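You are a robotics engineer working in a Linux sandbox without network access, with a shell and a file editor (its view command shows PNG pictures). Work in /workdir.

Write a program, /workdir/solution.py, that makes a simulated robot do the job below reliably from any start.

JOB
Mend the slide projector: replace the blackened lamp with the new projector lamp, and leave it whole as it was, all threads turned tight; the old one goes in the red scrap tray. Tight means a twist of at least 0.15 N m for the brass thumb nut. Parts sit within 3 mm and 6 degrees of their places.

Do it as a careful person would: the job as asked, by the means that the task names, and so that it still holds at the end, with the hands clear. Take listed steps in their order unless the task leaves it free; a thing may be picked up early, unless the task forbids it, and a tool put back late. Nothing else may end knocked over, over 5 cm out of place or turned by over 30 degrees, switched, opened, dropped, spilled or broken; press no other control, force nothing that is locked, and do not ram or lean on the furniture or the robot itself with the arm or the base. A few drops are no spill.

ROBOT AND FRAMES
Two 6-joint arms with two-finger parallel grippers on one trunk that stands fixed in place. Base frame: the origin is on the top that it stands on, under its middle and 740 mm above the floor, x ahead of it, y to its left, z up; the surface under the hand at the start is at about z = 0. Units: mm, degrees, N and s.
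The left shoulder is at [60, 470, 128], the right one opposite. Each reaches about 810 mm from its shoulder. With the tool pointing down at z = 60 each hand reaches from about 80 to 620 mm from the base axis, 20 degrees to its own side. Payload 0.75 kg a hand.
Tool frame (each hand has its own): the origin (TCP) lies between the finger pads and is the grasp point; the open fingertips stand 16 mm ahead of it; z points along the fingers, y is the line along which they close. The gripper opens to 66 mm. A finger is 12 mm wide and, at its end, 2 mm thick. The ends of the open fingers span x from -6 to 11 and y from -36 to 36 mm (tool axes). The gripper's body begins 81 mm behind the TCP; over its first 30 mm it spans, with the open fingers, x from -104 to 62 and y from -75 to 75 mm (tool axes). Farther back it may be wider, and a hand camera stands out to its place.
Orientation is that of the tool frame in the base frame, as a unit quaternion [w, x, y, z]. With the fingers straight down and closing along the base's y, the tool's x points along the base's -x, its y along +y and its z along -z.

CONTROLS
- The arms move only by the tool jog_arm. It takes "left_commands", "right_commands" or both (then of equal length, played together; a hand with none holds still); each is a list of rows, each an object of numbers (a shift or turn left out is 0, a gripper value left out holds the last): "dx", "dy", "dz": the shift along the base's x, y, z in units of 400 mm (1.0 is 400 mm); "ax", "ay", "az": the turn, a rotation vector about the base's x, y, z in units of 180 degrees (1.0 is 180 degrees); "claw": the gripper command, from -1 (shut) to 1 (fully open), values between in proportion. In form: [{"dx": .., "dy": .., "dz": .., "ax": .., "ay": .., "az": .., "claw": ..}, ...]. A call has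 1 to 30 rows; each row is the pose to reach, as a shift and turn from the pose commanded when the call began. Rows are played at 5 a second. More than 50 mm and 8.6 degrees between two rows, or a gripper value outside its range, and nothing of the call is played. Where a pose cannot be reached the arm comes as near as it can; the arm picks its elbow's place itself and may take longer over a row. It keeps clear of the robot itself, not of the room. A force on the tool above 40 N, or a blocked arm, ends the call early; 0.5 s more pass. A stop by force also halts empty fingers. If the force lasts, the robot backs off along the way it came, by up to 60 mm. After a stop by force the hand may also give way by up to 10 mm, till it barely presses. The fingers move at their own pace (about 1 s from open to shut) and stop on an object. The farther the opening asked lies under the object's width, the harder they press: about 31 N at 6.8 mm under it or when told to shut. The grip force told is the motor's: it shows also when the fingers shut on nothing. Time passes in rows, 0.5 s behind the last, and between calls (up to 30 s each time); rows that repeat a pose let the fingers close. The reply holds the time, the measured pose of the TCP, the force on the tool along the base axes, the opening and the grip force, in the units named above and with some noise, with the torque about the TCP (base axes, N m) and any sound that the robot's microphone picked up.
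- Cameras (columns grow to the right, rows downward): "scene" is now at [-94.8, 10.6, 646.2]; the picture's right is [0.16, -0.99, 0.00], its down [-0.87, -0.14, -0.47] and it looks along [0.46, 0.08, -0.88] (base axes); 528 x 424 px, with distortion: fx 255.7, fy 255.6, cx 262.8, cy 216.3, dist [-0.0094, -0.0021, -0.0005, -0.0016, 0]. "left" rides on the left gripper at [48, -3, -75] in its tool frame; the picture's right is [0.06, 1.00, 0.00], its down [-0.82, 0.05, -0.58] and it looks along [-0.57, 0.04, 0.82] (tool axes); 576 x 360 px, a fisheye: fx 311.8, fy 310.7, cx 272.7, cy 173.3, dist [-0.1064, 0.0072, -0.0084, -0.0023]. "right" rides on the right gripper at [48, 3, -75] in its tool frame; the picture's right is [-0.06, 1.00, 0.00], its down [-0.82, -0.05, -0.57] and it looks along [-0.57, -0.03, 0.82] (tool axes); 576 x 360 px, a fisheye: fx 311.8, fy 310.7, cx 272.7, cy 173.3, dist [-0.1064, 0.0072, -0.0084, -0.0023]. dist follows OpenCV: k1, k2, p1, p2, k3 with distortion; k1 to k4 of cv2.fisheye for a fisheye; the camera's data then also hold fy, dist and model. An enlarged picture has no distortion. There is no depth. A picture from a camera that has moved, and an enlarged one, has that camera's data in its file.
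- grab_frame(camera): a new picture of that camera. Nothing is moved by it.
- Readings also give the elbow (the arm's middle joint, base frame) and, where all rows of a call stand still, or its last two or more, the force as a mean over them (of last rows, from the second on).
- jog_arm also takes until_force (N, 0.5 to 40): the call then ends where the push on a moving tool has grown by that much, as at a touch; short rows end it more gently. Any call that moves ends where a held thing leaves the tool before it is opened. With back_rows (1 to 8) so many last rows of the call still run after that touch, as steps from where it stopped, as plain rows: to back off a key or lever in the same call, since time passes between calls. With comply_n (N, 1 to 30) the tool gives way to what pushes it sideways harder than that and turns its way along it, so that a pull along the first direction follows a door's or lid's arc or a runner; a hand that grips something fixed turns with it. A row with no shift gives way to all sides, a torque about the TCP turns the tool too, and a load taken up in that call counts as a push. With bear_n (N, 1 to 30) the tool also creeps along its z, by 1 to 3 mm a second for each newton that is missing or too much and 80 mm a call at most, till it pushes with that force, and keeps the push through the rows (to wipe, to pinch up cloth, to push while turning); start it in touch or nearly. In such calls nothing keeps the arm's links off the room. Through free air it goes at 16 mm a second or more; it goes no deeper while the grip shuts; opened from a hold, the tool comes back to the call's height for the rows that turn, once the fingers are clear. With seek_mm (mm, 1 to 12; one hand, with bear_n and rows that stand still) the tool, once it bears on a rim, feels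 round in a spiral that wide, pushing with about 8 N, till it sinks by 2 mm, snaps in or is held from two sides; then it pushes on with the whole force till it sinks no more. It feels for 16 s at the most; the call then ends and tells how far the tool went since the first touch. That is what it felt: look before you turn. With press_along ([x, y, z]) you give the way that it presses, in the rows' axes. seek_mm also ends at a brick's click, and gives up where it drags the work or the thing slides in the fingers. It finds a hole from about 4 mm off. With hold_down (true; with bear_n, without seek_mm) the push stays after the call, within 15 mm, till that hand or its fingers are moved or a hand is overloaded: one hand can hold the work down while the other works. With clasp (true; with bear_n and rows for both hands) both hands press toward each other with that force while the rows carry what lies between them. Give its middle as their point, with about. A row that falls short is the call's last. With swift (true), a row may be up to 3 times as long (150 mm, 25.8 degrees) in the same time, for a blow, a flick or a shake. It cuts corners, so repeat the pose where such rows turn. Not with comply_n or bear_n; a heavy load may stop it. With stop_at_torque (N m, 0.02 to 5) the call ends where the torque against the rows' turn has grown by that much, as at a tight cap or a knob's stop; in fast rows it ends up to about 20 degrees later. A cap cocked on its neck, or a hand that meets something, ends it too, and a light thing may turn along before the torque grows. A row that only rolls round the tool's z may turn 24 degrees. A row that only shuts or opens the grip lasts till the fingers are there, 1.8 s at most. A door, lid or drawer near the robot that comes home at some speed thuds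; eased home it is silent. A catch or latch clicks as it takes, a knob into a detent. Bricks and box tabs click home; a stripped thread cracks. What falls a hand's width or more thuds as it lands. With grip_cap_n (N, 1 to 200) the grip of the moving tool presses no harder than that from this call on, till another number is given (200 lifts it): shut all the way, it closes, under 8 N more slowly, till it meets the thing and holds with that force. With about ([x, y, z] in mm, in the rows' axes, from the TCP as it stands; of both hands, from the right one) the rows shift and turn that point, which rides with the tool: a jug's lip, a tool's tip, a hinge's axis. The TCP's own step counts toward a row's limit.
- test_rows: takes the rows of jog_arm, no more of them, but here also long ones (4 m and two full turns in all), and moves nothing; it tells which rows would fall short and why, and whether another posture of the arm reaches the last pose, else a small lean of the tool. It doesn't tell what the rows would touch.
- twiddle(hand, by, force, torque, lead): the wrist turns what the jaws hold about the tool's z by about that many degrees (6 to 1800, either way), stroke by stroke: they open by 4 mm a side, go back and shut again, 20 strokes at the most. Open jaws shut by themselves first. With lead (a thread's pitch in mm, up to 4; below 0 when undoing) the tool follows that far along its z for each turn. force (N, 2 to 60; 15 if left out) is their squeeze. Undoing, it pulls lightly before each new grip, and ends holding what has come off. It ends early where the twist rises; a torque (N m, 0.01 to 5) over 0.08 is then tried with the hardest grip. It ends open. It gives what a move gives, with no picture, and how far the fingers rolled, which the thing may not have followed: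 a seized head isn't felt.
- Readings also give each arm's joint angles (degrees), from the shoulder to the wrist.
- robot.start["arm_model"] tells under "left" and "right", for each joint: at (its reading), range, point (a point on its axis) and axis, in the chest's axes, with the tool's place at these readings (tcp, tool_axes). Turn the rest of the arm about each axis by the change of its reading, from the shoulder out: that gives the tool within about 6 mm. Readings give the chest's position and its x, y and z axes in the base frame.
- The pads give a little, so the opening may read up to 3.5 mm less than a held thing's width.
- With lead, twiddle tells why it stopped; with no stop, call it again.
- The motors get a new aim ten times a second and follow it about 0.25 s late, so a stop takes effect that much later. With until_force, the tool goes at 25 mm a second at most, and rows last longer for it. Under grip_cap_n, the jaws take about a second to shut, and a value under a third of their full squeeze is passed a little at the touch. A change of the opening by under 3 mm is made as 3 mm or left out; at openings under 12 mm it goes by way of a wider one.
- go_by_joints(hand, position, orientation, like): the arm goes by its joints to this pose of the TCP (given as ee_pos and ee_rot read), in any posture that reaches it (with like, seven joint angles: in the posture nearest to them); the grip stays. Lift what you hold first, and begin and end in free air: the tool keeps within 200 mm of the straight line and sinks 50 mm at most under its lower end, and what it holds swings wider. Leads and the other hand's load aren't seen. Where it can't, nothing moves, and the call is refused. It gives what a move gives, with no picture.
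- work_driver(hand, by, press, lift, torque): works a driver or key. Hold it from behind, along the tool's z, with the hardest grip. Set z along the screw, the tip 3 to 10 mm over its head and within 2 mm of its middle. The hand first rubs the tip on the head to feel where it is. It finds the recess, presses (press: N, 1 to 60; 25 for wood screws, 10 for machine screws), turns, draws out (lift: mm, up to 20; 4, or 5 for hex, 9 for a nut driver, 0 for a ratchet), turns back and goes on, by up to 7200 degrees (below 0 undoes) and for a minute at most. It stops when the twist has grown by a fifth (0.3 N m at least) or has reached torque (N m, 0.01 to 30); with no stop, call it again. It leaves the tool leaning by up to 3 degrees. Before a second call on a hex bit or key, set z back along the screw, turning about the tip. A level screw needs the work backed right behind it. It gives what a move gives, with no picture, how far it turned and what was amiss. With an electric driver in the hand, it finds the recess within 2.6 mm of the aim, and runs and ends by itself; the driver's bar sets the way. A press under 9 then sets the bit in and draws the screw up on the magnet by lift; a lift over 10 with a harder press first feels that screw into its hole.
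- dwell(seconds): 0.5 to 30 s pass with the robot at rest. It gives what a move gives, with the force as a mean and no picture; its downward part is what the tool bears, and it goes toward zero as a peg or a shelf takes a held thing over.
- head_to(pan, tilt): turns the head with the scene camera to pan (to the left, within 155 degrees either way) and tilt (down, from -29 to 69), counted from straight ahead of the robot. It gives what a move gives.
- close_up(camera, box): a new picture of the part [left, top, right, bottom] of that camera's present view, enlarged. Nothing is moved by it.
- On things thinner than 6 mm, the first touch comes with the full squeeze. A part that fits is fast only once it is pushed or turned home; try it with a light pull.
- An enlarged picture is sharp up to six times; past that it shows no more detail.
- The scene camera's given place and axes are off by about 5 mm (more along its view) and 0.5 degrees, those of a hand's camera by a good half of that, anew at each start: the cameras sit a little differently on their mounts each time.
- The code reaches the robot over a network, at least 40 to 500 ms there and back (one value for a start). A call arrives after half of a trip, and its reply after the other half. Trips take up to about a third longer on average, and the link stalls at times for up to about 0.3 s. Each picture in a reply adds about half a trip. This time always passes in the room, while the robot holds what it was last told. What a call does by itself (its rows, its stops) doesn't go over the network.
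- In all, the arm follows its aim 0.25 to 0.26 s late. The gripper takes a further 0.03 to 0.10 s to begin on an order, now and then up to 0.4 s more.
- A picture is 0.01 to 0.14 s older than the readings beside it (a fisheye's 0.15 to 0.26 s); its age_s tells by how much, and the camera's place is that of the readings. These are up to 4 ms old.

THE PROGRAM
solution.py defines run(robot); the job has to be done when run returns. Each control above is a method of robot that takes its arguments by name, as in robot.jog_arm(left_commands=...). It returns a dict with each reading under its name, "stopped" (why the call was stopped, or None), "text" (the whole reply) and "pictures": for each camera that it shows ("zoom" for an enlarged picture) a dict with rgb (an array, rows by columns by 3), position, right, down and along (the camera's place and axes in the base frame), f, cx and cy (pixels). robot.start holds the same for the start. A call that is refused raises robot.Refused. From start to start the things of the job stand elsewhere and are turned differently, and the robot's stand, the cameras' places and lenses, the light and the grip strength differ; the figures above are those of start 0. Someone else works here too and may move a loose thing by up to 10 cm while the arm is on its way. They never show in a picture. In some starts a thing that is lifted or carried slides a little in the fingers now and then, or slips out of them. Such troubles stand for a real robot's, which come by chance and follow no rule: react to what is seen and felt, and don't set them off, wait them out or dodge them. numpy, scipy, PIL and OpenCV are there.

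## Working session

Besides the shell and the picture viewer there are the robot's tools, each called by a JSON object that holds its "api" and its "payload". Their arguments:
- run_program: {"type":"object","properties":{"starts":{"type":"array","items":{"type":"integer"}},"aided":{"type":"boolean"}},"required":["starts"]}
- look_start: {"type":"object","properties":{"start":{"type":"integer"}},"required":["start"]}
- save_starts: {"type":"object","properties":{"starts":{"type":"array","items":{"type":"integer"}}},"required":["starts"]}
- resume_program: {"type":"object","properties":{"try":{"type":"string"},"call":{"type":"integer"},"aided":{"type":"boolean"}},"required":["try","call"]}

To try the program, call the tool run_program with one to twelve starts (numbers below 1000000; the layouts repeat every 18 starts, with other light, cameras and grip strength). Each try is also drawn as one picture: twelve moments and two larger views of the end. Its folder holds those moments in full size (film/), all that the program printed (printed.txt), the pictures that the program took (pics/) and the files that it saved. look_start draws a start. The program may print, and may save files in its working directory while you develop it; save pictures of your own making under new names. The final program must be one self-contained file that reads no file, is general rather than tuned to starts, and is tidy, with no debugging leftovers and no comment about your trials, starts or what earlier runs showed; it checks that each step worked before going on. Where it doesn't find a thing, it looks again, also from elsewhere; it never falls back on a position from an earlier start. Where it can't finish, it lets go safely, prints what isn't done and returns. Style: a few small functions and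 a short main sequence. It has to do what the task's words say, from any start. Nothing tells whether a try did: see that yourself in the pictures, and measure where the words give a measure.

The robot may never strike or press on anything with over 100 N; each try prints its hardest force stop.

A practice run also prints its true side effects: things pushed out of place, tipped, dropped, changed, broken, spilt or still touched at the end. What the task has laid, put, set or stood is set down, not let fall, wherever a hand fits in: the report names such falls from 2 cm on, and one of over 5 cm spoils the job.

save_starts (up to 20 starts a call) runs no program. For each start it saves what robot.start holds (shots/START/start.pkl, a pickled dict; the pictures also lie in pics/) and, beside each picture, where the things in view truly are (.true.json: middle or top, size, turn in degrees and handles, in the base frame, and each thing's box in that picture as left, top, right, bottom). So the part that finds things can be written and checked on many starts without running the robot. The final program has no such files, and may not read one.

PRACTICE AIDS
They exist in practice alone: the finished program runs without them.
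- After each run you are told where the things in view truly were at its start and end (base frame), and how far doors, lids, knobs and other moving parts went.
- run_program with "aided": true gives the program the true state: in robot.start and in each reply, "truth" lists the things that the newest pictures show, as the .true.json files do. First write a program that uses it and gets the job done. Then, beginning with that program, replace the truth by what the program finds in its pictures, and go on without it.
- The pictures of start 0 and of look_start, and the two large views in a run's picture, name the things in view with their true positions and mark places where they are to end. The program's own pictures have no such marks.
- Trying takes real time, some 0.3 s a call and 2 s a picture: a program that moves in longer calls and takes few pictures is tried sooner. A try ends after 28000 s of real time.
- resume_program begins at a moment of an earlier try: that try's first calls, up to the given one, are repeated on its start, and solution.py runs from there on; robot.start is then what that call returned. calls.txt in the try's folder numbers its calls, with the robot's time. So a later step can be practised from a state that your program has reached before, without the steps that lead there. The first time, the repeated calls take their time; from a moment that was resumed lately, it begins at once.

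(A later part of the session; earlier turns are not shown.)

```bash
cd /workdir && wc -l src/*.py && cat src/e_arm.py
```

```text
  162 src/a_geom.py
  309 src/b_fit.py
   60 src/c_kin.py
  218 src/d_shapes.py
  319 src/e_arm.py
  239 src/f_bench.py
  188 src/g_moves.py
  522 src/h_handle.py
  121 src/i_main.py
 2138 total


# ---------------------------------------------------------------- what is believed, the head and the arms

class Trouble(Exception):
    """A step did not work."""


def lose(thing):
    """Give the step up; the thing is to be searched for before the next try."""
    thing.lost = True
    raise Trouble('the %s is not where it should be' % thing.name)


class Belief:
    """A Gaussian over named groups of numbers, improved by measurements."""

    def __init__(self, **spreads):
        ends = np.cumsum([len(s) for s in spreads.values()])
        self.part = {k: np.arange(e - len(s), e) for (k, s), e in zip(spreads.items(), ends)}
        self.x, self.cov = np.zeros(ends[-1]), np.diag(np.concatenate(list(spreads.values())) ** 2.)

    def __getitem__(self, name):
        return self.x[self.part[name]]

    def slopes(self, names, f, x):
        at = lambda y: f(*[y[self.part[n]] for n in names])
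        value = at(x)
        J = np.zeros((len(value), len(x)))
        for i in np.concatenate([self.part[n] for n in names]):
            J[:, i] = (at(x + 0.01 * (np.arange(len(x)) == i)) - value) / 0.01
        return value, J

    def learn(self, names, f, noise):
        """Take in that f(the named groups) is zero, but for a noise of that covariance."""
        x = self.x
        for _ in range(3):
            miss, J = self.slopes(names, f, x)
            gain = np.linalg.solve(J @ self.cov @ J.T + noise, J @ self.cov).T
            x = self.x - gain @ (miss + J @ (self.x - x))
        self.x, self.cov = x, self.cov - gain @ J @ self.cov
        self.cov = (self.cov + self.cov.T) / 2

    def loosen(self, name, spread):
        self.cov[self.part[name], self.part[name]] += np.asarray(spread, float) ** 2


def enlarged(robot, camera, lens, T, point, radius):
    """A close picture of a ball round the point, from a camera at T."""
    q = apply(inv(T), point)
    uv = np.clip(lens.pixels(q), 30, (lens.w - 30, lens.h - 30))
    half = max(np.arctan2(radius, norm(q)) * lens.f[0], 30)
    frame = np.clip(np.r_[uv - half, uv + half], 0, (lens.w, lens.h) * 2)
    return View(robot.close_up(camera=camera, box=frame.tolist())['pictures']['zoom'])


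class Head:
    """The scene camera. A view's pose(x) is the camera's true pose if its group of the belief is x."""
    side, held, spread = 'head', None, np.array([4, 4, 6, 0.4, 0.4, 0.4])

    def __init__(self, robot, belief):
        self.robot, self.belief, self.lens = robot, belief, View(robot.start['pictures']['scene'])

    def placed(self, view):
        within = inv(self.lens.T) @ view.T
        view.pose = lambda x: self.lens.T @ nudge(x) @ within
        view.T = view.pose(self.belief['head'])
        return view

    def wide(self):
        return self.placed(View(self.robot.grab_frame(camera='scene')['pictures']['scene']))

    def picture(self, point, radius):
        T = self.lens.T @ nudge(self.belief['head'])
        return self.placed(enlarged(self.robot, 'scene', self.lens, T, point, radius))


class Lag:
    """How far each joint comes to rest behind its aim, learned as the arm moves.

    It sums a constant, the sag under the arm's weight and under a load, and a friction that grows with the weight."""

    def __init__(self, chain):
        self.chain = chain
        self.gains = np.array([[0, 0, 0, 0.3, 0]] + [[0, 0.6, 0.3, 0.35, 0.15]] * 2 + [[0, 0.6, 0.6, 0.1, 0]] * 3)
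        self.cov = np.array([np.diag([0.2, 0.4, 0.2, 0.15, 0.1]) ** 2] * 6)

    def terms(self, q, load, sign):
        lever, sign = self.chain.rises(q) / np.radians(300), np.broadcast_to(sign, 6)
        return np.column_stack([np.ones(6), lever, lever * load, sign, sign * np.abs(lever)])

    def __call__(self, q, load, sign):
        return (self.terms(q, load, sign) * self.gains).sum(1)

    def learn(self, q, load, sign, lag):
        terms, miss = self.terms(q, load, sign), np.clip(lag - self(q, load, sign), -1, 1)
        for j in np.nonzero(sign)[0]:
            self.cov[j] += np.diag([0.06, 0, 0, 0.02, 0]) ** 2
            pull = self.cov[j] @ terms[j]
            gain = pull / (terms[j] @ pull + 0.13 ** 2)
            self.gains[j] += gain * miss[j]
            self.cov[j] -= np.outer(gain, pull)


class Arm:
    """One arm. Poses given to it and told by it are true ones: readings corrected by the belief."""
    # Joint zeros, joint scales, sag, sag under a load, the arm's foot, the camera's mount.
    spread = np.r_[1.5, 1.5, 1.5, 3, 3, 3, [0.4] * 6, [0.5] * 6, [0.3] * 6, [2] * 3, [0.3] * 3, [3] * 3, [0.25] * 3]

    def __init__(self, robot, side, belief):
        self.robot, self.side, self.belief = robot, side, belief
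        self.chain = Chain(robot.start, side)
        self.lag, self.slid = Lag(self.chain), np.zeros(6)
        self.held, self.span, self.snapped, self.barred = None, 0., False, []
        self.take_in(robot.start)
        self.lens = View(robot.start['pictures'][side])
        self.mount, self.aim = inv(self.read) @ self.lens.T, self.read

    # -- where it is

    def take_in(self, reply):
        s = self.side
        w, x, y, z = reply[s + '_ee_rot']
        self.width, self.push = reply[s + '_gripper_width'], reply[s + '_force'][2]
        self.torque = np.array(reply[s + '_ft_torque'])
        self.q = np.array(reply[s + '_joint angles'])[self.chain.real] * self.chain.sense
        self.set_reading(pose(reply[s + '_ee_pos'], Rotation.from_quat([x, y, z, w]).as_matrix()))

    def set_reading(self, T):
        self.read, self.q = T, self.chain.near(T, self.q)

    def load(self):
        return self.held.weight if self.held else 0.

    def links(self, q, x=None, load=None):
        """The true poses of tool, upper arm and forearm at the read joint angles q."""
        x = self.belief[self.side] if x is None else x
        bend = (x[12:18] + x[18:24] * (self.load() if load is None else load)) * self.chain.rises(q) / np.radians(300)
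        q = q + x[:6] + x[6:12] * np.sin(np.radians(q - (60, 0, 90, 0, 90, 0))) + bend
        return nudge(x[24:30]) @ np.array(self.chain.links(q))

    def now(self):
        return self.links(self.q)[0]

    def camera(self, x=None):
        """The camera's true pose in the tool's frame."""
        return self.mount @ nudge((self.belief[self.side] if x is None else x)[30:])

    def shapes(self, q=None, width=None):
        """Its fingers, hand and links with their poses."""
        tool, upper, fore = self.links(self.q if q is None else q)
        half = (self.width if width is None else width) / 2
        fingers = [(FINGERS[s], tool @ pose((0, s * half, 0))) for s in FINGERS]
        return fingers + [(HAND, tool), (FOREARM, fore), (UPPER_ARM, upper)]

    def joints_for(self, goal, q):
        """The joint angles, near q, to be read when the tool truly is at goal; None if out of reach."""
        for _ in range(3):
            q = self.chain.solve(moved(self.chain.tool(q), gap(self.links(q)[0], goal)), q)
            if q is None:
                return None
        return q

    def posture(self, goal, near=None):
        """Joint angles for goal that leave some room to the joints' ends and to the wrist's dead point, or None."""
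        q = min(self.chain.postures(goal), key=lambda q: abs(q[3]), default=None) if near is None else near
        q = None if q is None else self.joints_for(goal, q)
        if q is None or any(np.abs(q - bad).max() <= 12 for bad in self.barred):
            return None
        roomy = np.all(np.abs(q - self.chain.range.T).min(0) > (8, 2, 6, 8, 1.5, 8)) and abs(q[4]) > 14
        return q if roomy and (near is None or np.abs(q - near).max() < 70) else None

    def postures(self, goals):
        """The same for poses that the tool passes one after the other; None unless it reaches all."""
        qs = []
        for goal in goals:
            qs.append(self.posture(goal, qs[-1] if qs else None))
            if qs[-1] is None:
                return None
        return np.array(qs)

    # -- moving

    def call(self, name, aim, **arguments):
        """A move to a new commanded pose. Tells whether a twist that was asked for has ended it."""
        reply = getattr(self.robot, name)(**arguments)
        self.take_in(reply)
        self.snapped, stopped = 'snap' in reply['text'], reply['stopped']
        self.aim = self.chain.tool(self.q + self.lag(self.q, self.load(), 0)) if stopped else aim
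        if self.held and self.width < self.span - 5:
            lose(self.release(None))
        if stopped and 'stop_at_torque' not in arguments:
            raise Trouble('the %s arm was stopped: %s' % (self.side, stopped))
        return bool(stopped)

    def aimed(self):
        """The joint angles of the commanded pose."""
        return self.chain.near(self.aim, self.q)

    def rows(self, steps, width=None, **options):
        """Play shifts and turns of the commanded pose; the jaws get their order with the first."""
        rows = [dict(zip(('dx', 'dy', 'dz', 'ax', 'ay', 'az'), (s / np.repeat((400, 180), 3)).tolist())) for s in steps]
        if width is not None:
            rows[0]['claw'] = float(np.clip(width / 33 - 1, -1, 1))
        return self.call('jog_arm', moved(self.aim, steps[-1]), **{self.side + '_commands': rows}, **options)

    def jaws(self, width, **options):
        self.rows([np.zeros(6)], width, **options)

    def go(self, goal, pace=25.):
        """Straight to goal, `pace` mm a row, allowing for the joints' friction."""
        start, end = self.q, self.joints_for(goal, self.q)
        if end is None or np.abs(end - start).max() > 100:
            raise Trouble('the %s arm does not reach' % self.side)
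        self.slid = np.sign(end - start) * (np.abs(end - start) > 0.06)
        back, ahead, wanted = (self.lag(end, self.load(), sign) for sign in (-1, 1, self.slid))
        lead = np.where(self.slid, wanted, np.clip(self.aimed() - start, back, np.maximum(ahead, back)))
        way = gap(self.aim, self.chain.tool(end + lead))
        n = int(np.clip(np.ceil(max(norm(way[:3]) / pace, norm(way[3:]) / 6)), 1, 30))
        slack = gap(self.aim, self.chain.tool(start + lead)) * (n > 1) * (norm(self.aimed() - start - lead) < 3)
        self.rows([slack + (way - slack) * (i + 1) / n for i in range(n)])

    def adapt(self):
        """After a move through free air: learn how far the joints that were to move trail their aim."""
        self.lag.learn(self.q, self.load(), self.slid, self.aimed() - self.q)

    def settle(self, goal, within=0.6, point=TIPS, tries=5):
        """Go on correcting till that point of the tool is within so many mm of its place."""
        for _ in range(tries):
            if norm((apply(self.now(), point) - apply(goal, point)) @ goal[:3, :3] * (1, 1, 0.4)) < within:
                break
            self.go(goal)
            self.adapt()

    def feel(self, goal, way, give, beyond=0., step=2.5):
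        """Step along `way` to goal and beyond, till something keeps the tool `give` mm behind.

        Returns how far goal still is."""
        short = lambda: (goal - self.now())[:3, 3] @ way
        aim = short()
        while short() - aim < give and aim > -beyond:
            aim = max(aim - step, -beyond)
            self.go(pose(-aim * way) @ goal, step)
            if self.snapped or self.push > 15:
                break
        return short()

    def press(self, force):
        """Bear down by so many more newtons; each soft joint takes its share, so that the tool does not tilt."""
        give = -0.0143 * force * self.chain.rises(self.q)
        self.rows([gap(self.aim, self.chain.tool(self.aimed() + give))] * 2)

    def swing(self, end):
        """To these joint angles, all joints moving evenly; piece by piece where the robot refuses the whole way."""
        first, middle, last = self.chain.tool(np.linspace(self.q, end, 3))[:, :3, 3]
        try:
            if norm(middle - (first + last) / 2) < 150:
                return self.by_joints(end)
        except self.robot.Refused:
            if np.abs(end - self.q).max() < 25:
                self.go(self.links(end)[0], 15)
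                if np.abs(end - self.q).max() > 4:
                    raise Trouble('the %s arm is in its own way' % self.side)
                return
        self.swing((self.q + end) / 2)
        self.swing(end)

    def by_joints(self, end):
        self.slid = np.where(np.abs(end - self.q) > 1, np.sign(end - self.q), 0)
        end = np.clip(end + self.lag(end, self.load(), self.slid), *(self.chain.range + (0.3, -0.3)).T)
        aim = self.chain.tool(end)
        x, y, z, w = Rotation.from_matrix(aim[:3, :3]).as_quat()
        self.call('go_by_joints', aim, hand=self.side, position=aim[:3, 3].tolist(), orientation=[w, x, y, z],
                  like=np.insert(end * self.chain.sense, 2, 0).tolist())
        self.adapt()

    def roll(self, by, ahead, width, **options):
        """Set the jaws, then turn the wrist about the tool's z and go so far along it."""
        n, z = int(abs(by) / 23) + 1, self.aim[:3, 2]
        return self.rows([np.r_[z * ahead, z * by] * i / n for i in range(n + 1)], width, **options)

    def twist(self, by):
        """Turn the wrist on a little and rest. Returns the torque against the turn."""
        z = self.aim[:3, 2]
        self.rows([np.r_[0, 0, 0, z * by]] * 4)
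        return -self.torque @ z

    # -- holding

    def grasp(self, thing, width):
        """Shut the jaws on a thing, and check by their width that it is between them."""
        self.jaws(0, grip_cap_n=thing.squeeze)
        self.jaws(0)
        if not width - 5 < self.width < width + 3:
            self.jaws(width + 14)
            raise Trouble('the fingers missed the %s' % thing.name)
        self.held, self.span = thing, self.width
        thing.put_at(thing.now(), self)

    def release(self, onto):
        thing, self.held = self.held, None
        thing.put_at(thing.now(), onto)
        return thing

    # -- its camera

    def placed(self, view):
        """A view's pose(x) is the camera's true pose if the arm's group of the belief is x."""
        self.set_reading(view.T @ inv(self.mount))
        q, load = self.q, self.load()
        view.pose = lambda x: self.links(q, x, load)[0] @ self.camera(x)
        view.T = view.pose(self.belief[self.side])
        return view

    def wide(self):
        return self.placed(View(self.robot.grab_frame(camera=self.side)['pictures'][self.side]))

    def picture(self, point, radius):
        return self.placed(enlarged(self.robot, self.side, self.lens, self.now() @ self.camera(), point, radius))
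```

```bash
cd /workdir && cat src/a_geom.py src/c_kin.py
```

```text
"""Changes the lamp of a slide projector.

Things are found by their colours and measured by fitting their shapes to the edges in the pictures. Every look at
the projector also corrects what the arms read. Holds, parking places and ways are chosen by the room that they have.
The job itself is at the end of the file.
"""
from collections import namedtuple
from contextlib import suppress
from functools import cached_property, partial
from itertools import product

import numpy as np
import cv2
from scipy import ndimage
from scipy.spatial import ConvexHull
from scipy.spatial.transform import Rotation

UP = np.array([0., 0., 1.])


# ---------------------------------------------------------------- poses (4 x 4, mm and degrees)

def pose(p=(0, 0, 0), R=None):
    T = np.eye(4)
    T[:3, 3] = p
    if R is not None:
        T[:3, :3] = R
    return T


def rot(v):
    return cv2.Rodrigues(np.radians(np.asarray(v, float)))[0]


def rotvec(R):
    return Rotation.from_matrix(R[:3, :3]).as_rotvec(degrees=True)


def spin(axis, angle):
    """Turns about x, y or z (0, 1, 2), for one angle or many."""
    i, j, a = (axis + 1) % 3, (axis + 2) % 3, np.radians(angle)
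    T = np.zeros(np.shape(a) + (4, 4)) + np.eye(4)
    T[..., i, i], T[..., i, j], T[..., j, i], T[..., j, j] = np.cos(a), -np.sin(a), np.sin(a), np.cos(a)
    return T


def flat(x, y, z=0., yaw=0.):
    return pose((x, y, z)) @ spin(2, yaw)


def inv(T):
    return pose(-T[:3, :3].T @ T[:3, 3], T[:3, :3].T)


def apply(T, pts):
    """Points moved by one pose or by many."""
    shift = T[:3, 3] if T.ndim == 2 else T[:, None, :3, 3]
    return np.asarray(pts, float) @ np.swapaxes(T[..., :3, :3], -1, -2) + shift


def nudge(v):
    return pose(v[:3], rot(v[3:]))


def gap(A, B):
    """Shift and turn, along the base axes, that take pose A to pose B."""
    return np.r_[B[:3, 3] - A[:3, 3], rotvec(B[:3, :3] @ A[:3, :3].T)]


def moved(T, v):
    return pose(T[:3, 3] + v[:3], rot(v[3:]) @ T[:3, :3])


def raised(T, by):
    return pose(by * UP) @ T


def backed(T, by):
    return T @ pose(-by * UP)


def bearing(v):
    return np.degrees(np.arctan2(v[1], v[0]))


def wrap(a, period=360.):
    return (a + period / 2) % period - period / 2


def unit(v):
    v = np.asarray(v, float)
    return v / np.maximum(np.linalg.norm(v, axis=-1, keepdims=True), 1e-9)


def norm(v):
    return float(np.linalg.norm(v))


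# ---------------------------------------------------------------- pictures

class View:
    """A picture with its lens; T is the camera's pose."""

    def __init__(self, pic):
        self.rgb = np.asarray(pic['rgb'])
        self.h, self.w = self.rgb.shape[:2]
        axes = np.column_stack([pic['right'], pic['down'], pic['along']])
        self.T = pose(pic['position'], Rotation.from_matrix(axes).as_matrix())
        self.f = np.array([pic['f'], pic.get('fy', pic['f'])])
        self.c = np.array([pic['cx'], pic['cy']])
        self.dist = pic.get('dist')
        self.fisheye = pic.get('model') == 'fisheye'

    def pixels(self, q):
        """Pixels of points given in the camera's frame."""
        q = np.asarray(q, float)
        k = self.dist
        if self.fisheye:
            r = np.maximum(np.hypot(q[..., 0], q[..., 1]), 1e-9)
            a = np.arctan2(r, q[..., 2])
            b = np.minimum(a, 1.15) ** 2
            xy = q[..., :2] * (a * (1 + b * (k[0] + b * (k[1] + b * (k[2] + b * k[3])))) / r)[..., None]
        else:
            xy = q[..., :2] / np.maximum(q[..., 2:], 1.)
            if k is not None:
                x, y = xy[..., 0], xy[..., 1]
                b = np.minimum(x * x + y * y, 3.)
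                s = 1 + b * (k[0] + b * (k[1] + b * k[4]))
                xy = np.stack([x * s + 2 * k[2] * x * y + k[3] * (b + 2 * x * x),
                               y * s + k[2] * (b + 2 * y * y) + 2 * k[3] * x * y], -1)
        return xy * self.f + self.c

    def rays(self, uv):
        """Unit rays, in the camera's frame, through these pixels."""
        want = (np.asarray(uv, float) - self.c) / self.f
        xy = want.copy()
        for _ in range(12):
            if self.fisheye:
                a = np.maximum(np.linalg.norm(xy, axis=-1, keepdims=True), 1e-9)
                q = np.concatenate([xy / a * np.sin(a), np.cos(a)], -1)
            else:
                q = unit(np.concatenate([xy, np.ones_like(xy[..., :1])], -1))
            xy = xy + want - (self.pixels(q * 1000) - self.c) / self.f
        return q

    def inside(self, uv, margin=0):
        return ((uv[..., 0] >= margin) & (uv[..., 0] <= self.w - 1 - margin) &
                (uv[..., 1] >= margin) & (uv[..., 1] <= self.h - 1 - margin))

    @cached_property
    def tones(self):
        """The picture in tones that make edges in shade and in light about equally strong."""
        rgb = cv2.GaussianBlur(self.rgb.astype(np.float32), (0, 0), 0.8)
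        t = np.log(rgb + 0.25 * np.median(rgb) + 4)
        grey = t.mean(2, keepdims=True)
        return np.ascontiguousarray(grey + 1.6 * (t - grey))

    @cached_property
    def hues(self):
        """For each pixel log(red / green), log(blue / green) and log(green)."""
        t = np.log(cv2.GaussianBlur(self.rgb.astype(np.float32), (0, 0), 1.) + 4)
        return np.dstack([t[..., 0] - t[..., 1], t[..., 2] - t[..., 1], t[..., 1]])


# ---------------------------------------------------------------- the arms' geometry

class Chain:
    """An arm's six joints: waist, shoulder, elbow, and a wrist whose three axes meet in a point."""

    def __init__(self, start, side):
        m = start['arm_model'][side]
        self.real = [0, 1, 3, 4, 5, 6]
        at, self.range, point = (np.array(m[k])[self.real] for k in ('at', 'range', 'point'))
        self.sense = np.where([1, 0, 0, 1, 0, 1], -np.sign(m['axis'][0][2]), 1)     # the right arm counts mirrored
        upper = point[2] - point[1]
        self.shoulder = point[1] + (0, 0, round(start['chest position'][2]))
        self.upper, self.fore, self.hand = norm(upper), norm(point[4] - point[2]), norm(m['tcp'] - point[4])
        self.lean = np.degrees(np.arctan2(norm(upper[:2]), upper[2])) * np.sign(upper[0]) - at[1]

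    def links(self, q):
        """The tool's pose and the frames of upper arm and forearm; q may hold many sets of angles."""
        waist = spin(2, -q[..., 0])
        upper, fore = waist @ spin(1, q[..., 1] + self.lean), waist @ spin(1, q[..., 1] + q[..., 2])
        upper[..., :3, 3] = self.shoulder
        fore[..., :3, 3] = self.shoulder + self.upper * upper[..., :3, 2]
        wrist = spin(2, -q[..., 3]) @ spin(1, q[..., 4]) @ spin(2, -q[..., 5])
        return fore @ pose(self.fore * UP) @ wrist @ pose(self.hand * UP), upper, fore

    def tool(self, q):
        return self.links(q)[0]

    def rises(self, q):
        """How far the tool rises for a degree of each joint: the lever of its weight."""
        z = self.tool(q[..., None, :] + 0.1 * np.eye(7)[:, 1:])[..., 2, 3]
        return (z[..., 1:] - z[..., :1]) / 0.1

    def postures(self, goal):
        """The joint angles, elbow up, that put the tool at goal: none, one or two sets."""
        out = goal[:3, 3] - self.hand * goal[:3, 2] - self.shoulder
        far = norm(out)
        if not 150 < far < self.upper + self.fore:
            return []
        waist, slope = np.degrees([np.arctan2(out[1], out[0]), np.arccos(out[2] / far)])
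        up, down = (np.degrees(np.arccos((a * a + far * far - b * b) / (2 * a * far)))
                    for a, b in ((self.upper, self.fore), (self.fore, self.upper)))
        M = (spin(2, waist) @ spin(1, slope + down)).T @ goal
        a, c = np.degrees([np.arctan2(M[1, 2], M[0, 2]), np.arctan2(M[2, 1], -M[2, 0])])
        b = np.degrees(np.arccos(np.clip(M[2, 2], -1, 1)))
        sets = [np.r_[-waist, slope - up - self.lean, up + down + self.lean, wrap(np.array(w))]
                for w in ((-a, b, -c), (180 - a, -b, 180 - c))]
        return [q for q in sets if np.all((q >= self.range[:, 0]) & (q <= self.range[:, 1]))]

    def solve(self, goal, near):
        return min(self.postures(goal), key=lambda q: norm(q - near), default=None)

    def near(self, goal, q):
        """The joint angles for a pose close to that of q."""
        at = self.tool(q)
        J = np.array([gap(at, T) for T in self.tool(q + 0.1 * np.eye(6))]).T / 0.1
        for _ in range(2):
            q = q + np.linalg.solve(J.T @ J + 0.003 * np.eye(6), J.T @ gap(self.tool(q), goal))
        return q
```

```bash
cd /workdir && cat src/f_bench.py
```

```text
# ---------------------------------------------------------------- the bench: seeing

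CELL, CORNER = 10., np.array([-400., -800.])        # the map of the table
TALL = 280.                                         # height taken for anything large that is not known
SURE = 0.65                                         # share of its outline by which a thing counts as seen


class Bench:
    """The table with its things, the robot's eyes and arms, and what is known of them."""

    def __init__(self, robot):
        self.belief = Belief(left=Arm.spread, right=Arm.spread, head=Head.spread, projector=np.array([30, 30, 10]))
        self.robot, self.head = robot, Head(robot, self.belief)
        self.arms = [Arm(robot, side, self.belief) for side in ('left', 'right')]
        self.projector, self.tray, self.board = make_projector(), make_tray(), make_board()
        self.nuts = [make_nut(-38), make_nut(38)]
        self.hood, self.baffle, self.chimney = make_hood(), make_baffle(), make_chimney()
        self.old, self.new = make_lamp('old lamp', 'dark'), make_lamp('new lamp', 'blue')
        parts = [*self.nuts, self.hood, self.baffle, self.chimney, self.old]
        for part in parts:
            part.on, part.T = self.projector, part.seat
        self.things = [self.projector, *parts, self.new, self.tray, self.board]
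        self.stand = [(POLE, np.eye(4))] + [(FOOT, pose(arm.chain.shoulder)) for arm in self.arms]
        self.main = self.arms[0]            # the arm that works at the projector
        self.bare = self.to_wall = None     # maps of the table
        self.reserved = []                  # room that is kept free when parts are set down

    def known(self):
        return [t for t in self.things if (t.on if isinstance(t.on, Thing) else t).T is not None]

    def other(self, arm):
        return self.arms[arm is self.arms[0]]

    def shown_on(self, thing):
        """The parts on a thing, but for those under the hood."""
        return [t for t in ([*self.nuts, self.hood] if self.hood.on is thing else self.things) if t.on is thing]

    def robot_in(self, view, eye):
        """The robot's own pieces, as that eye sees them."""
        shapes = self.stand + [s for arm in self.arms for s in arm.shapes()[:2 if arm is eye else 5]]
        return [(shape.pieces, inv(view.T) @ T) for shape, T in shapes]

    def scene(self, view, eye, without=()):
        return [(t.pieces, inv(view.T) @ t.now()) for t in self.known() if t not in without] + self.robot_in(view, eye)

    def fit(self, view, eye, loose, camera=np.full(6, 1e-3), slides=0):
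        """Fit the camera and things, loose = {thing: (frame, spread)}, each about its frame; the first thing leads.

        slides: the reach, in mm, of a search beforehand. Returns the fit, how well it went, and the things' poses."""
        things, frames = list(loose), [frame for frame, _ in loose.values()]
        before, rest = [inv(frame) @ t.now() for t, frame in zip(things, frames)], self.scene(view, eye, things)
        spread, used = np.concatenate([camera] + [s for _, s in loose.values()]), range(len(things))
        middle, camera_loose = apply(inv(view.T), things[0].middle()), camera[3] > 0.1
        px = view.f[0] / norm(middle)

        def poses(x):
            return [frame @ nudge(v) @ T for frame, v, T in zip(frames, x[6:].reshape(-1, 6), before)]

        def scene(x):
            fixed, free = inv(view.T), inv(view.T @ nudge(x[:6]))
            return [(t.pieces, (fixed if t.on is eye else free) @ T) for t, T in zip(things, poses(x))] + rest

        def slid(x, most):
            for turn in shifts(view, scene(x), used, int(np.clip(slides * px, 8, 130)), most):
                way = frames[0][:3, :3].T @ view.T[:3, :3] @ (rot(turn).T @ middle - middle)
                yield x + np.r_[np.zeros(3), turn * camera_loose, way * (not camera_loose), np.zeros(len(x) - 9)]

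        steps, best = (max(2.2 * px, 8), max(1.4 * px, 6), 5, 3, 2, 1.5, 1.5), (-1, None)
        for i, x in enumerate(first_guesses(spread, slid if slides else None)):
            fit = Fit(view, scene, spread, used, x, steps)
            best = max(best, (fit.share(px=max(1.2, 0.35 * px)), fit), key=lambda b: b[0])
            if best[0] > 0.85 - 0.03 * i:
                break
        return best[1], best[0], poses(best[1].x)

    def play_of(self, thing, eye, doubt):
        """The frame about which a thing may be off, and by how much."""
        if thing.on is eye:
            return eye.now() @ pose(TIPS), np.array([doubt + 1.5, 0.5, doubt + 1.5, 1, doubt + 4, 1.5])
        tilt = 1.5 if thing.on is None and thing.upright() else 4
        return pose(thing.middle()), np.array([doubt, doubt, min(doubt, 4), tilt, tilt, 1 + doubt / 2])

    def look(self, eye, thing, doubt=3., view=None):
        """Measure a thing that is within about `doubt` mm of where it is thought to be. Returns how well it is seen."""
        view = view or eye.picture(thing.middle(), norm(thing.size) / 2 + 4 + 1.5 * doubt)
        loose = {t: self.play_of(thing, eye, doubt) for t in [thing] + self.shown_on(thing)}
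        _, share, poses = self.fit(view, eye, loose, slides=2.5 * doubt * (doubt > 2))
        if share < SURE + 0.1 and doubt < 5:
            return self.look(eye, thing, 7.)
        if share > SURE:
            thing.put_at(poses[0], thing.on)
        return share

    def sight(self, eye, part=None, doubt=1.5, radius=75):
        """Measure the eye against the projector, and with it the thing in its hand and the given part."""
        projector, shown = self.projector, self.hood if self.hood.on is eye else part
        view = eye.picture(shown.middle() if shown else apply(projector.now(), (20, 0, 115)),
                           radius + 2 * doubt + 25 * (self.hood.on is eye))
        loose = {projector: (projector.now(), np.full(6, 1e-3))}
        for t in self.known():
            if t is part or t.on is eye:
                loose[t] = self.play_of(t, eye, 1.5 if t.on is eye else 3.)
            elif t in self.shown_on(projector):
                loose[t] = t.now(), np.array([0.4, 0.4, 0.3, 0.15, 0.15, 0.4])
        fit, share, poses = self.fit(view, eye, loose, np.repeat([1.6, 0.45], 3) * doubt, 4 * doubt * (doubt > 2))
        if share < (0.7 if doubt < 8 else 0.6):
            if doubt > 8:
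                lose(projector)
            if eye.held:
                self.look(eye, eye.held, 7.)
            return self.sight(eye, part, 9., radius + 20)
        for k, (t, T) in enumerate(zip(loose, poses)):
            if (t is part or t.on is eye) and fit.share(k, 2) > 0.6:
                t.put_at(T, t.on)
            elif t is part:
                lose(t)
        self.belief.loosen('projector', np.array([0.15, 0.15, 0.05]) * (100 if doubt > 8 else 1))
        self.belief.loosen(eye.side, 0.03 * (np.arange(len(eye.spread)) < 6))
        self.learn_from(eye, view, fit)

    def learn_from(self, eye, view, fit):
        """Share out between the eye and the projector's place how far the camera was off in a fit."""
        place = self.projector.now()
        seen = inv(view.T @ nudge(fit.x[:6])) @ place

        def miss(x, p):
            d = seen @ inv(place @ flat(p[0], p[1], 0, p[2])) @ view.pose(x)
            return np.r_[d[:3, 3], rotvec(d)]

        self.learn((eye.side, 'projector'), miss, fit.cov[:6, :6] + np.diag([0.15] * 3 + [0.04] * 3) ** 2)

    def learn(self, names, miss, noise):
        self.belief.learn(names, miss, noise)
        x, y, yaw = self.belief['projector']
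        self.projector.T = self.projector.T @ flat(x, y, 0, yaw)
        self.belief.x[self.belief.part['projector']] = 0

    def sight_fingers(self, arm):
        """Measure the camera against its own fingers."""
        def scene(x):
            tool = inv(arm.camera() @ nudge(x[:6]))
            return [(FINGERS[s].exact, tool @ pose((0, s * (arm.width + x[6]) / 2, 0))) for s in FINGERS]

        view, mount, tips = arm.picture(arm.now()[:3, 3], 38), arm.belief[arm.side][30:], apply(inv(arm.camera()), TIPS)
        turns = shifts(view, scene(np.zeros(7)), (0, 1), 70, 3)
        fits = [Fit(view, scene, [4] * 3 + [0.3] * 3 + [0.5], (0, 1), np.r_[tips - rot(turn).T @ tips, np.zeros(4)],
                    (14, 10, 7, 5, 3, 2, 2)) for turn in turns]
        fit = max(fits, key=lambda f: f.share(px=2))
        if fit.share(px=2) > 0.8:
            noise = fit.cov[:6, :6] + np.diag([0.3] * 3 + [0.1] * 3) ** 2
            self.learn((arm.side,), lambda x: x[30:] - mount - fit.x[:6], noise)

    def may_be_at(self, thing, near, point):
        """Whether a point is within reach, or near a given one, and not inside one of the large things."""
        large = [self.projector, self.hood] + [self.board, self.tray] * (thing.period > 0)
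        shapes = [(t, t.T) for t in large if t is not thing and t.on is None and t.T is not None]
        within = norm(point) < 750 if near is None else norm((point - near)[:2]) < 170
        return within and self.clearance(np.array([[*point[:2], 4]]), shapes)[0] > 5

    def spot(self, eye, thing, near=None, view=None):
        """Find a thing on the table by its colours, and make sure of it by its edges."""
        view, was = view or eye.wide(), (thing.on, thing.T)
        parts = [t for t in self.things if t.on is thing]
        drawn = [(thing.pieces, np.eye(4))] + [(t.pieces, t.T) for t in self.shown_on(thing)]
        found, close, at, best = [], None, None, 0
        likely = partial(self.may_be_at, thing, near)
        for T in guesses(view, thing, drawn, self.scene(view, eye, [thing, self.board, self.tray] + parts), likely):
            thing.on, thing.T = None, T
            elsewhere = close is None or norm(thing.middle() - at) > 25
            if best > 0.7 and elsewhere or best > 0.85 and len(thing.rests) == 1:
                continue
            if elsewhere:
                at = thing.middle()
                close = eye.picture(at, norm(thing.size) / 2 + 25)
            share = self.look(eye, thing, 8., close)
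            if share > SURE and likely(thing.middle()):
                length = len(outline(close, [(thing.pieces, inv(close.T) @ thing.T)], [0], 5))
                found, best = found + [((share - 0.5) * length, thing.T)], max(best, share)
        if not found:
            thing.on, thing.T = was
            return False
        _, T = max(found, key=lambda f: f[0])
        if thing.period == 180 and was[1] is not None and was[0] is None and T[:3, 0] @ was[1][:3, 0] < 0:
            T = T @ spin(2, 180)
        thing.T = flat(*T[:2, 3], 0, bearing(T[:, 0])) if thing is self.projector else T
        self.belief.loosen('projector', np.array([4, 4, 1.5]) * (thing is self.projector))
        return True

    # -- room

    def map_table(self, view):
        """For each cell of the table: how far to the edge of the bare table, and to something large and unknown."""
        cells = np.moveaxis(np.mgrid[:120, :160], 0, -1) * CELL + CORNER
        q = apply(inv(view.T), np.dstack([cells, np.zeros(cells.shape[:2])]))
        uv = view.pixels(q)
        u, v = np.clip(uv, 0, (view.w - 1, view.h - 1)).round().astype(int).transpose(2, 0, 1)
        covered = cv2.dilate(paint(view, self.scene(view, self.head)), np.ones((9, 9)))
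        seen = view.inside(uv) & (q[..., 2] > 0.5 * np.linalg.norm(q, axis=2)) & (covered[v, u] == 0)
        bare = seen & (cv2.medianBlur(tinted(view, table_hue(view), 'table'), 5)[v, u] > 0.15)
        bare = ndimage.binary_opening(bare | ~seen, iterations=3) & bare
        other = ~bare[tuple(ndimage.distance_transform_edt(~seen, return_distances=False, return_indices=True))]
        label, _ = ndimage.label(ndimage.binary_opening(other, iterations=2, border_value=1))
        large = (label > 0) & (np.bincount(label.ravel())[label] > 500)
        self.bare, self.to_wall = (CELL * ndimage.distance_transform_edt(m) for m in (bare, ~large))

    @staticmethod
    def on_map(values, pts):
        return ndimage.map_coordinates(values, ((np.atleast_2d(pts)[:, :2] - CORNER) / CELL).T, order=1, mode='nearest')

    def clearance(self, pts, shapes, walls=True):
        """How far each point is from these shapes and, where walls is true, from what is large and unknown."""
        far = np.full(len(pts), 99.)
        if self.to_wall is not None:
            to_wall = np.hypot(np.maximum(self.on_map(self.to_wall, pts) - CELL, 0), np.maximum(pts[:, 2] - TALL, 0))
            far = np.where(walls, to_wall, far)
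        for shape, T in shapes:
            far = np.minimum(far, shape.distance(apply(inv(T), pts)))
        return far

    def obstacles(self, arm, skip=()):
        return [(t, t.now()) for t in self.known() if t.on is not arm and t not in skip] + self.stand

    def room(self, *what):
        return float(self.rooms(*what).min())

    def rooms(self, arm, qs, width=None, skip=(), other=None):
        """The room, beyond a margin, that the arm has at each of these sets of joint angles.

        Things in skip don't count; other: the other arm's shapes, if it is to be elsewhere by then."""
        own, margins = arm.shapes(np.atleast_2d(qs), width), [1.5, 1.5, 7, 12, 13]
        if arm.held and arm.held not in skip:
            own, margins = own + [(arm.held, own[2][1] @ arm.held.T)], margins + [4]
        pts = np.hstack([apply(T, shape.skin) for shape, T in own])
        margin = np.broadcast_to(np.repeat(margins, [len(shape.skin) for shape, _ in own]), pts.shape[:2])
        shapes = self.obstacles(arm, skip) + (self.other(arm).shapes() if other is None else other)
        far = self.clearance(pts.reshape(-1, 3), shapes, margin.ravel() < 13).reshape(margin.shape)
        return (np.minimum(far, pts[..., 2]) - margin).min(1)
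```

```bash
cd /workdir && cat src/g_moves.py src/i_main.py
```

```text
# ---------------------------------------------------------------- moving about

REST = np.array([0., -25, 92, 0, 108, 0])
LIFTS = [np.array([0, -back, fold, 0, back - fold, 0])
         for back, fold in ((10, -4), (20, -8), (32, -8), (40, 15), (55, 25))]


def way(bench, arm, end, want, trials):
    """Postures that lead to `end` with the wanted room, or None. Ways grow from both ends: by lifts, then by trial."""
    ends, dice = np.array([arm.q, end]), np.random.default_rng(trials)
    tight = bench.rooms(arm, ends) - 1.5

    def clear(a, b):
        qs = np.linspace(a, b, int(np.abs((b - a) * (1, 1, 1, 0.6, 0.6, 0.3)).max() / 3) + 2)
        need = np.where(np.abs(qs[:, None] - ends).max(2) < 15, tight, want).min(1)
        return np.all(bench.rooms(arm, qs) >= np.minimum(need, want))

    if clear(*ends):
        return [end]
    grown = [[arm.q]], [[end]]
    for i in range(2 * len(LIFTS) + trials):
        mine, theirs = grown[i % 2], grown[1 - i % 2]
        if i < 2 * len(LIFTS):
            path, step = mine[0], LIFTS[i // 2]
        else:
            path = mine[dice.integers(len(mine))]
            step = dice.uniform() * dice.normal(LIFTS[1], (30, 15, 20, 30, 30, 80))
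        q = np.clip(path[-1] + step, *(arm.chain.range + (3, -3)).T)
        if clear(path[-1], q):
            mine.append(path + [q])
            for other in theirs[:6] if i < 2 * len(LIFTS) else sorted(theirs, key=lambda p: norm(p[-1] - q))[:2]:
                if clear(q, other[-1]):
                    whole = mine[-1] + other[::-1]
                    return (whole[::-1] if i % 2 else whole)[1:]
    return None


def swing(bench, arm, end):
    """To these joint angles by a clear way. They stay barred to the arm if it does not get there."""
    arm.barred.append(end)
    for want, trials in ((7, 0), (2, 0), (5, 150), (-2, 400)):
        postures = way(bench, arm, end, want, trials)
        if postures:
            for q in postures:
                arm.swing(q)
            arm.barred.pop()
            return
    raise Trouble('the %s arm has no clear way' % arm.side)


def reach(bench, arm, goal, q):
    """To a pose and its posture: straight if it is near."""
    off = gap(arm.now(), goal)
    if norm(off[:3]) < 60 and norm(off[3:]) < 12:
        arm.go(goal, 15)
    else:
        swing(bench, arm, q)


def rest(bench, arm):
    if np.abs(arm.q - REST).max() > 8:
        swing(bench, arm, REST)


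def draw_back(bench):
    for arm in bench.arms:
        rest(bench, arm)


def choose(options, rate, what, spare=0):
    """The first option with room to spare, else the roomiest. rate(option) gives (room, postures) or None."""
    rated = []
    for option in options:
        rating = rate(option)
        if rating is not None:
            rated.append((rating[0], option, rating[1]))
            if rating[0] >= spare:
                break
    if not rated or max(r[0] for r in rated) < -4:
        raise Trouble('there is no room to ' + what)
    return max(rated, key=lambda r: r[0])[1:]


def rate_path(bench, arm, goals, width=None, skip=(), other=None):
    """Room along tool poses from the innermost to the outermost; at that one, the things in skip count too."""
    qs = arm.postures(goals)
    if qs is None:
        return None
    path = np.vstack([np.linspace(a, b, 3, endpoint=False) for a, b in zip(qs, qs[1:])] + [qs[-1:]])
    return min(bench.room(arm, path, width, skip, other), bench.room(arm, qs[-1], width, (), other)), qs


def facing(arm, point, roll, tilt, far):
    """A tool pose from which the camera sees the point from so far, just clear of the fingers."""
    ahead = arm.mount[:3, 3] + far * unit(arm.mount[:3, 2] - 0.08 * arm.mount[:3, 1])
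    return flat(*point, bearing(point - arm.chain.shoulder)) @ spin(1, -tilt) @ spin(2, roll) @ DOWN @ pose(-ahead)


def peer(bench, arm, point, far, rolls=(0, -60, 60, -120, 120), least=0):
    """Bring the camera to bear on a point, from so far or farther and tilted by at least so much."""
    def rate(T):
        q = arm.posture(T)
        return None if q is None else (bench.room(arm, q) - 15, q)
    views = [facing(arm, point, roll, tilt, far + more)
             for more, tilt, roll in product((0, 40, 80, 130), range(least, 60, 12), rolls)]
    swing(bench, arm, choose(views, rate, 'look')[1])


# ---------------------------------------------------------------- getting to know the bench

def nearest_arm(bench, point):
    return min(bench.arms, key=lambda arm: norm((point - arm.chain.shoulder)[:2]))


def find(bench, thing, arm=None):
    """Find a thing that is on the table: from where the hand is, from the head, and then from elsewhere."""
    near = thing.middle() if thing.T is not None else None
    if arm and not arm.held and bench.spot(arm, thing, near):
        return
    empty = [arm for arm in bench.arms if not arm.held]
    for aside in (empty, bench.arms):
        for arm in aside:
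            rest(bench, arm)
        if bench.spot(bench.head, thing):
            return
    places = [t.middle() for t in (thing, bench.board, bench.projector) if t.T is not None]
    places += [np.array([x, y, 0.]) for x in (300, 120) for y in (-250, 250)]
    for place, rolls in product(places, ((0, -40, 40), (100, -100, 140, -140))):
        arm = nearest_arm(bench, place)
        with suppress(Trouble):
            rest(bench, bench.other(arm))
            peer(bench, arm, place * (1, 1, 0), 300, rolls)
            if not arm.held and bench.spot(arm, thing):
                return
    raise Trouble('the %s is not to be found' % thing.name)


def find_again(bench, thing):
    """Find a thing that fell or was moved: back on its seat, caught above it, or on the table."""
    last = thing.middle()
    on_table = thing.resting(last, bearing(thing.now()[:, 0]), thing.rests[0])
    if thing.seat is not None and norm((last - apply(bench.projector.now() @ thing.seat, thing.centre))[:2]) < 60:
        thing.on, thing.T = bench.projector, thing.seat
        draw_back(bench)
        for height in (0, *thing.mouths):
            thing.T = raised(thing.seat, height)
            with suppress(Trouble):
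                return bench.sight(bench.head, thing)
    thing.on, thing.T = None, on_table
    find(bench, thing)


def calibrate(bench, arm):
    """Look at the projector from several sides, to learn where hand and camera truly are."""
    arm.jaws(30)
    bench.sight_fingers(arm)
    arm.jaws(66)
    views = [((0, 30), 0, 290, 7.), ((80, 50), 0, 220, 5.), ((0, 30), 24, 220, 3.),
             ((-80, -50), 0, 220, 3.), ((130, -130, 0), 0, 220, 3.)]
    for rolls, least, far, doubt in views:
        peer(bench, arm, apply(bench.projector.now(), (20, 0, 130)), far, rolls, least)
        bench.sight(arm, doubt=doubt, radius=0.4 * far)
    rest(bench, arm)


def survey(bench):
    """Find the projector, measure all cameras against it, and then find the rest."""
    head = bench.head
    draw_back(bench)
    view = head.wide()
    if not bench.spot(head, bench.projector, view=view):
        find(bench, bench.projector)
    bench.sight(head, doubt=4., radius=140)
    bench.map_table(view)
    bench.main = nearest_arm(bench, bench.hood.middle())
    for arm in (bench.main, bench.other(bench.main)):
        calibrate(bench, arm)
    view = head.wide()
    missing = [t for t in (bench.tray, bench.board, bench.new) if not bench.spot(head, t, view=view)]
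    bench.map_table(view)
    for thing in missing:
        try:
            find(bench, thing)
        except Trouble:
            if thing is not bench.board:
                raise


# ---------------------------------------------------------------- the job

def lifts_by(bench, part, hold):
    """Whether the main arm has the reach and the room to lift a part off the projector by that hold."""
    goals = [raised(part.now() @ hold.T, height) for height in (0, CLEAR + 5 - part.seat[2, 3])]
    rating = rate_path(bench, bench.main, goals, hold.width, [*bench.nuts, bench.hood, part])
    return rating is not None and rating[0] > -4


def prepare(bench):
    survey(bench)
    for part in (bench.hood, bench.baffle):
        part.holds = [hold for hold in part.holds if lifts_by(bench, part, hold)] or part.holds
    reserve(bench)


def take_off(bench, part):
    arm = bench.main
    if part.on is bench.projector:
        (unscrew if part in bench.nuts else pick)(bench, arm, part)
    if part.on is arm:
        park(bench, arm)


def throw_out(bench, lamp):
    for _ in range(8):
        arm = next_arm(bench, lamp)
        if in_tray(bench, lamp):
            bench.reserved = []
            return
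        if lamp.on is bench.projector:
            pick(bench, bench.main, lamp)
        elif lamp.on is None:
            pick_up(bench, lamp)
        elif lamp.on is arm:
            scrap(bench, arm)
        elif not (by_top(lamp) and hand_over(bench, lamp.on, lamp.side_holds[:12])):
            park(bench, lamp.on, shared=True)
    raise Trouble('the old lamp is not in the tray')


def put_on(bench, part):
    arm = bench.main
    rest(bench, bench.other(arm))
    if part.on is not bench.projector:
        fetch(bench, part)
    elif part not in bench.nuts:
        pick(bench, arm, part)
    if part in bench.nuts:
        screw_on(bench, arm, part)
    else:
        seat(bench, arm)
    far, turn = misfit(bench, arm, part)
    if far > 2.4 or turn > 4:
        raise Trouble('the %s does not sit right' % part.name)


def steps_of(bench):
    """The job as (words, step, things)."""
    covers = [*bench.nuts, bench.hood, bench.baffle, bench.chimney]
    return [('look round', prepare, ()),
            *[('take off the ' + part.name, take_off, (part,)) for part in covers],
            ('scrap the old lamp', throw_out, (bench.old,)),
            *[('fit the ' + part.name, put_on, (part,)) for part in (bench.new, *reversed(covers))],
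            ('draw back', draw_back, ())]


def back_off(bench, arm):
    if arm.held:
        at_projector = norm((arm.held.middle() - bench.projector.now()[:3, 3])[:2]) < 50
        arm.go(raised(arm.now(), max(CLEAR - arm.held.now()[2, 3], 0) if at_projector else 25), 6)
    elif np.abs(arm.q - REST).max() > 8:
        arm.jaws(np.clip(arm.width + 10, 30, 66))
        arm.go(backed(arm.now(), 35), 10)


def recover(bench):
    """After a trouble: draw the hands back, and find what was lost."""
    for arm in bench.arms:
        with suppress(Trouble):
            back_off(bench, arm)
    for thing in bench.things:
        if thing.lost:
            find_again(bench, thing)
            thing.lost = False


def attempt(bench, step, things, tries=5):
    """Tells whether the step got done."""
    for count in range(tries):
        try:
            if count:
                recover(bench)
            step(bench, *things)
            return True
        except (Trouble, bench.robot.Refused, np.linalg.LinAlgError) as trouble:
            print('Trouble:', trouble)
    return False


def give_up(bench):
    """Set down what is held, on a free place or else right below the hand, and draw back."""
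    for arm in bench.arms:
        if arm.held and not attempt(bench, park, (arm,), 2) and arm.held:
            with suppress(Trouble, bench.robot.Refused):
                arm.feel(raised(arm.now(), -arm.now()[2, 3]), -UP, 3)
                let_go(arm, None)
    attempt(bench, draw_back, (), 2)


def run(robot):
    bench = Bench(robot)
    steps = steps_of(bench)
    for i, (_, step, things) in enumerate(steps):
        if not attempt(bench, step, things):
            give_up(bench)
            print('Not done:', ', '.join(what for what, _, _ in steps[i:]))
            return
    print('Done.')
```

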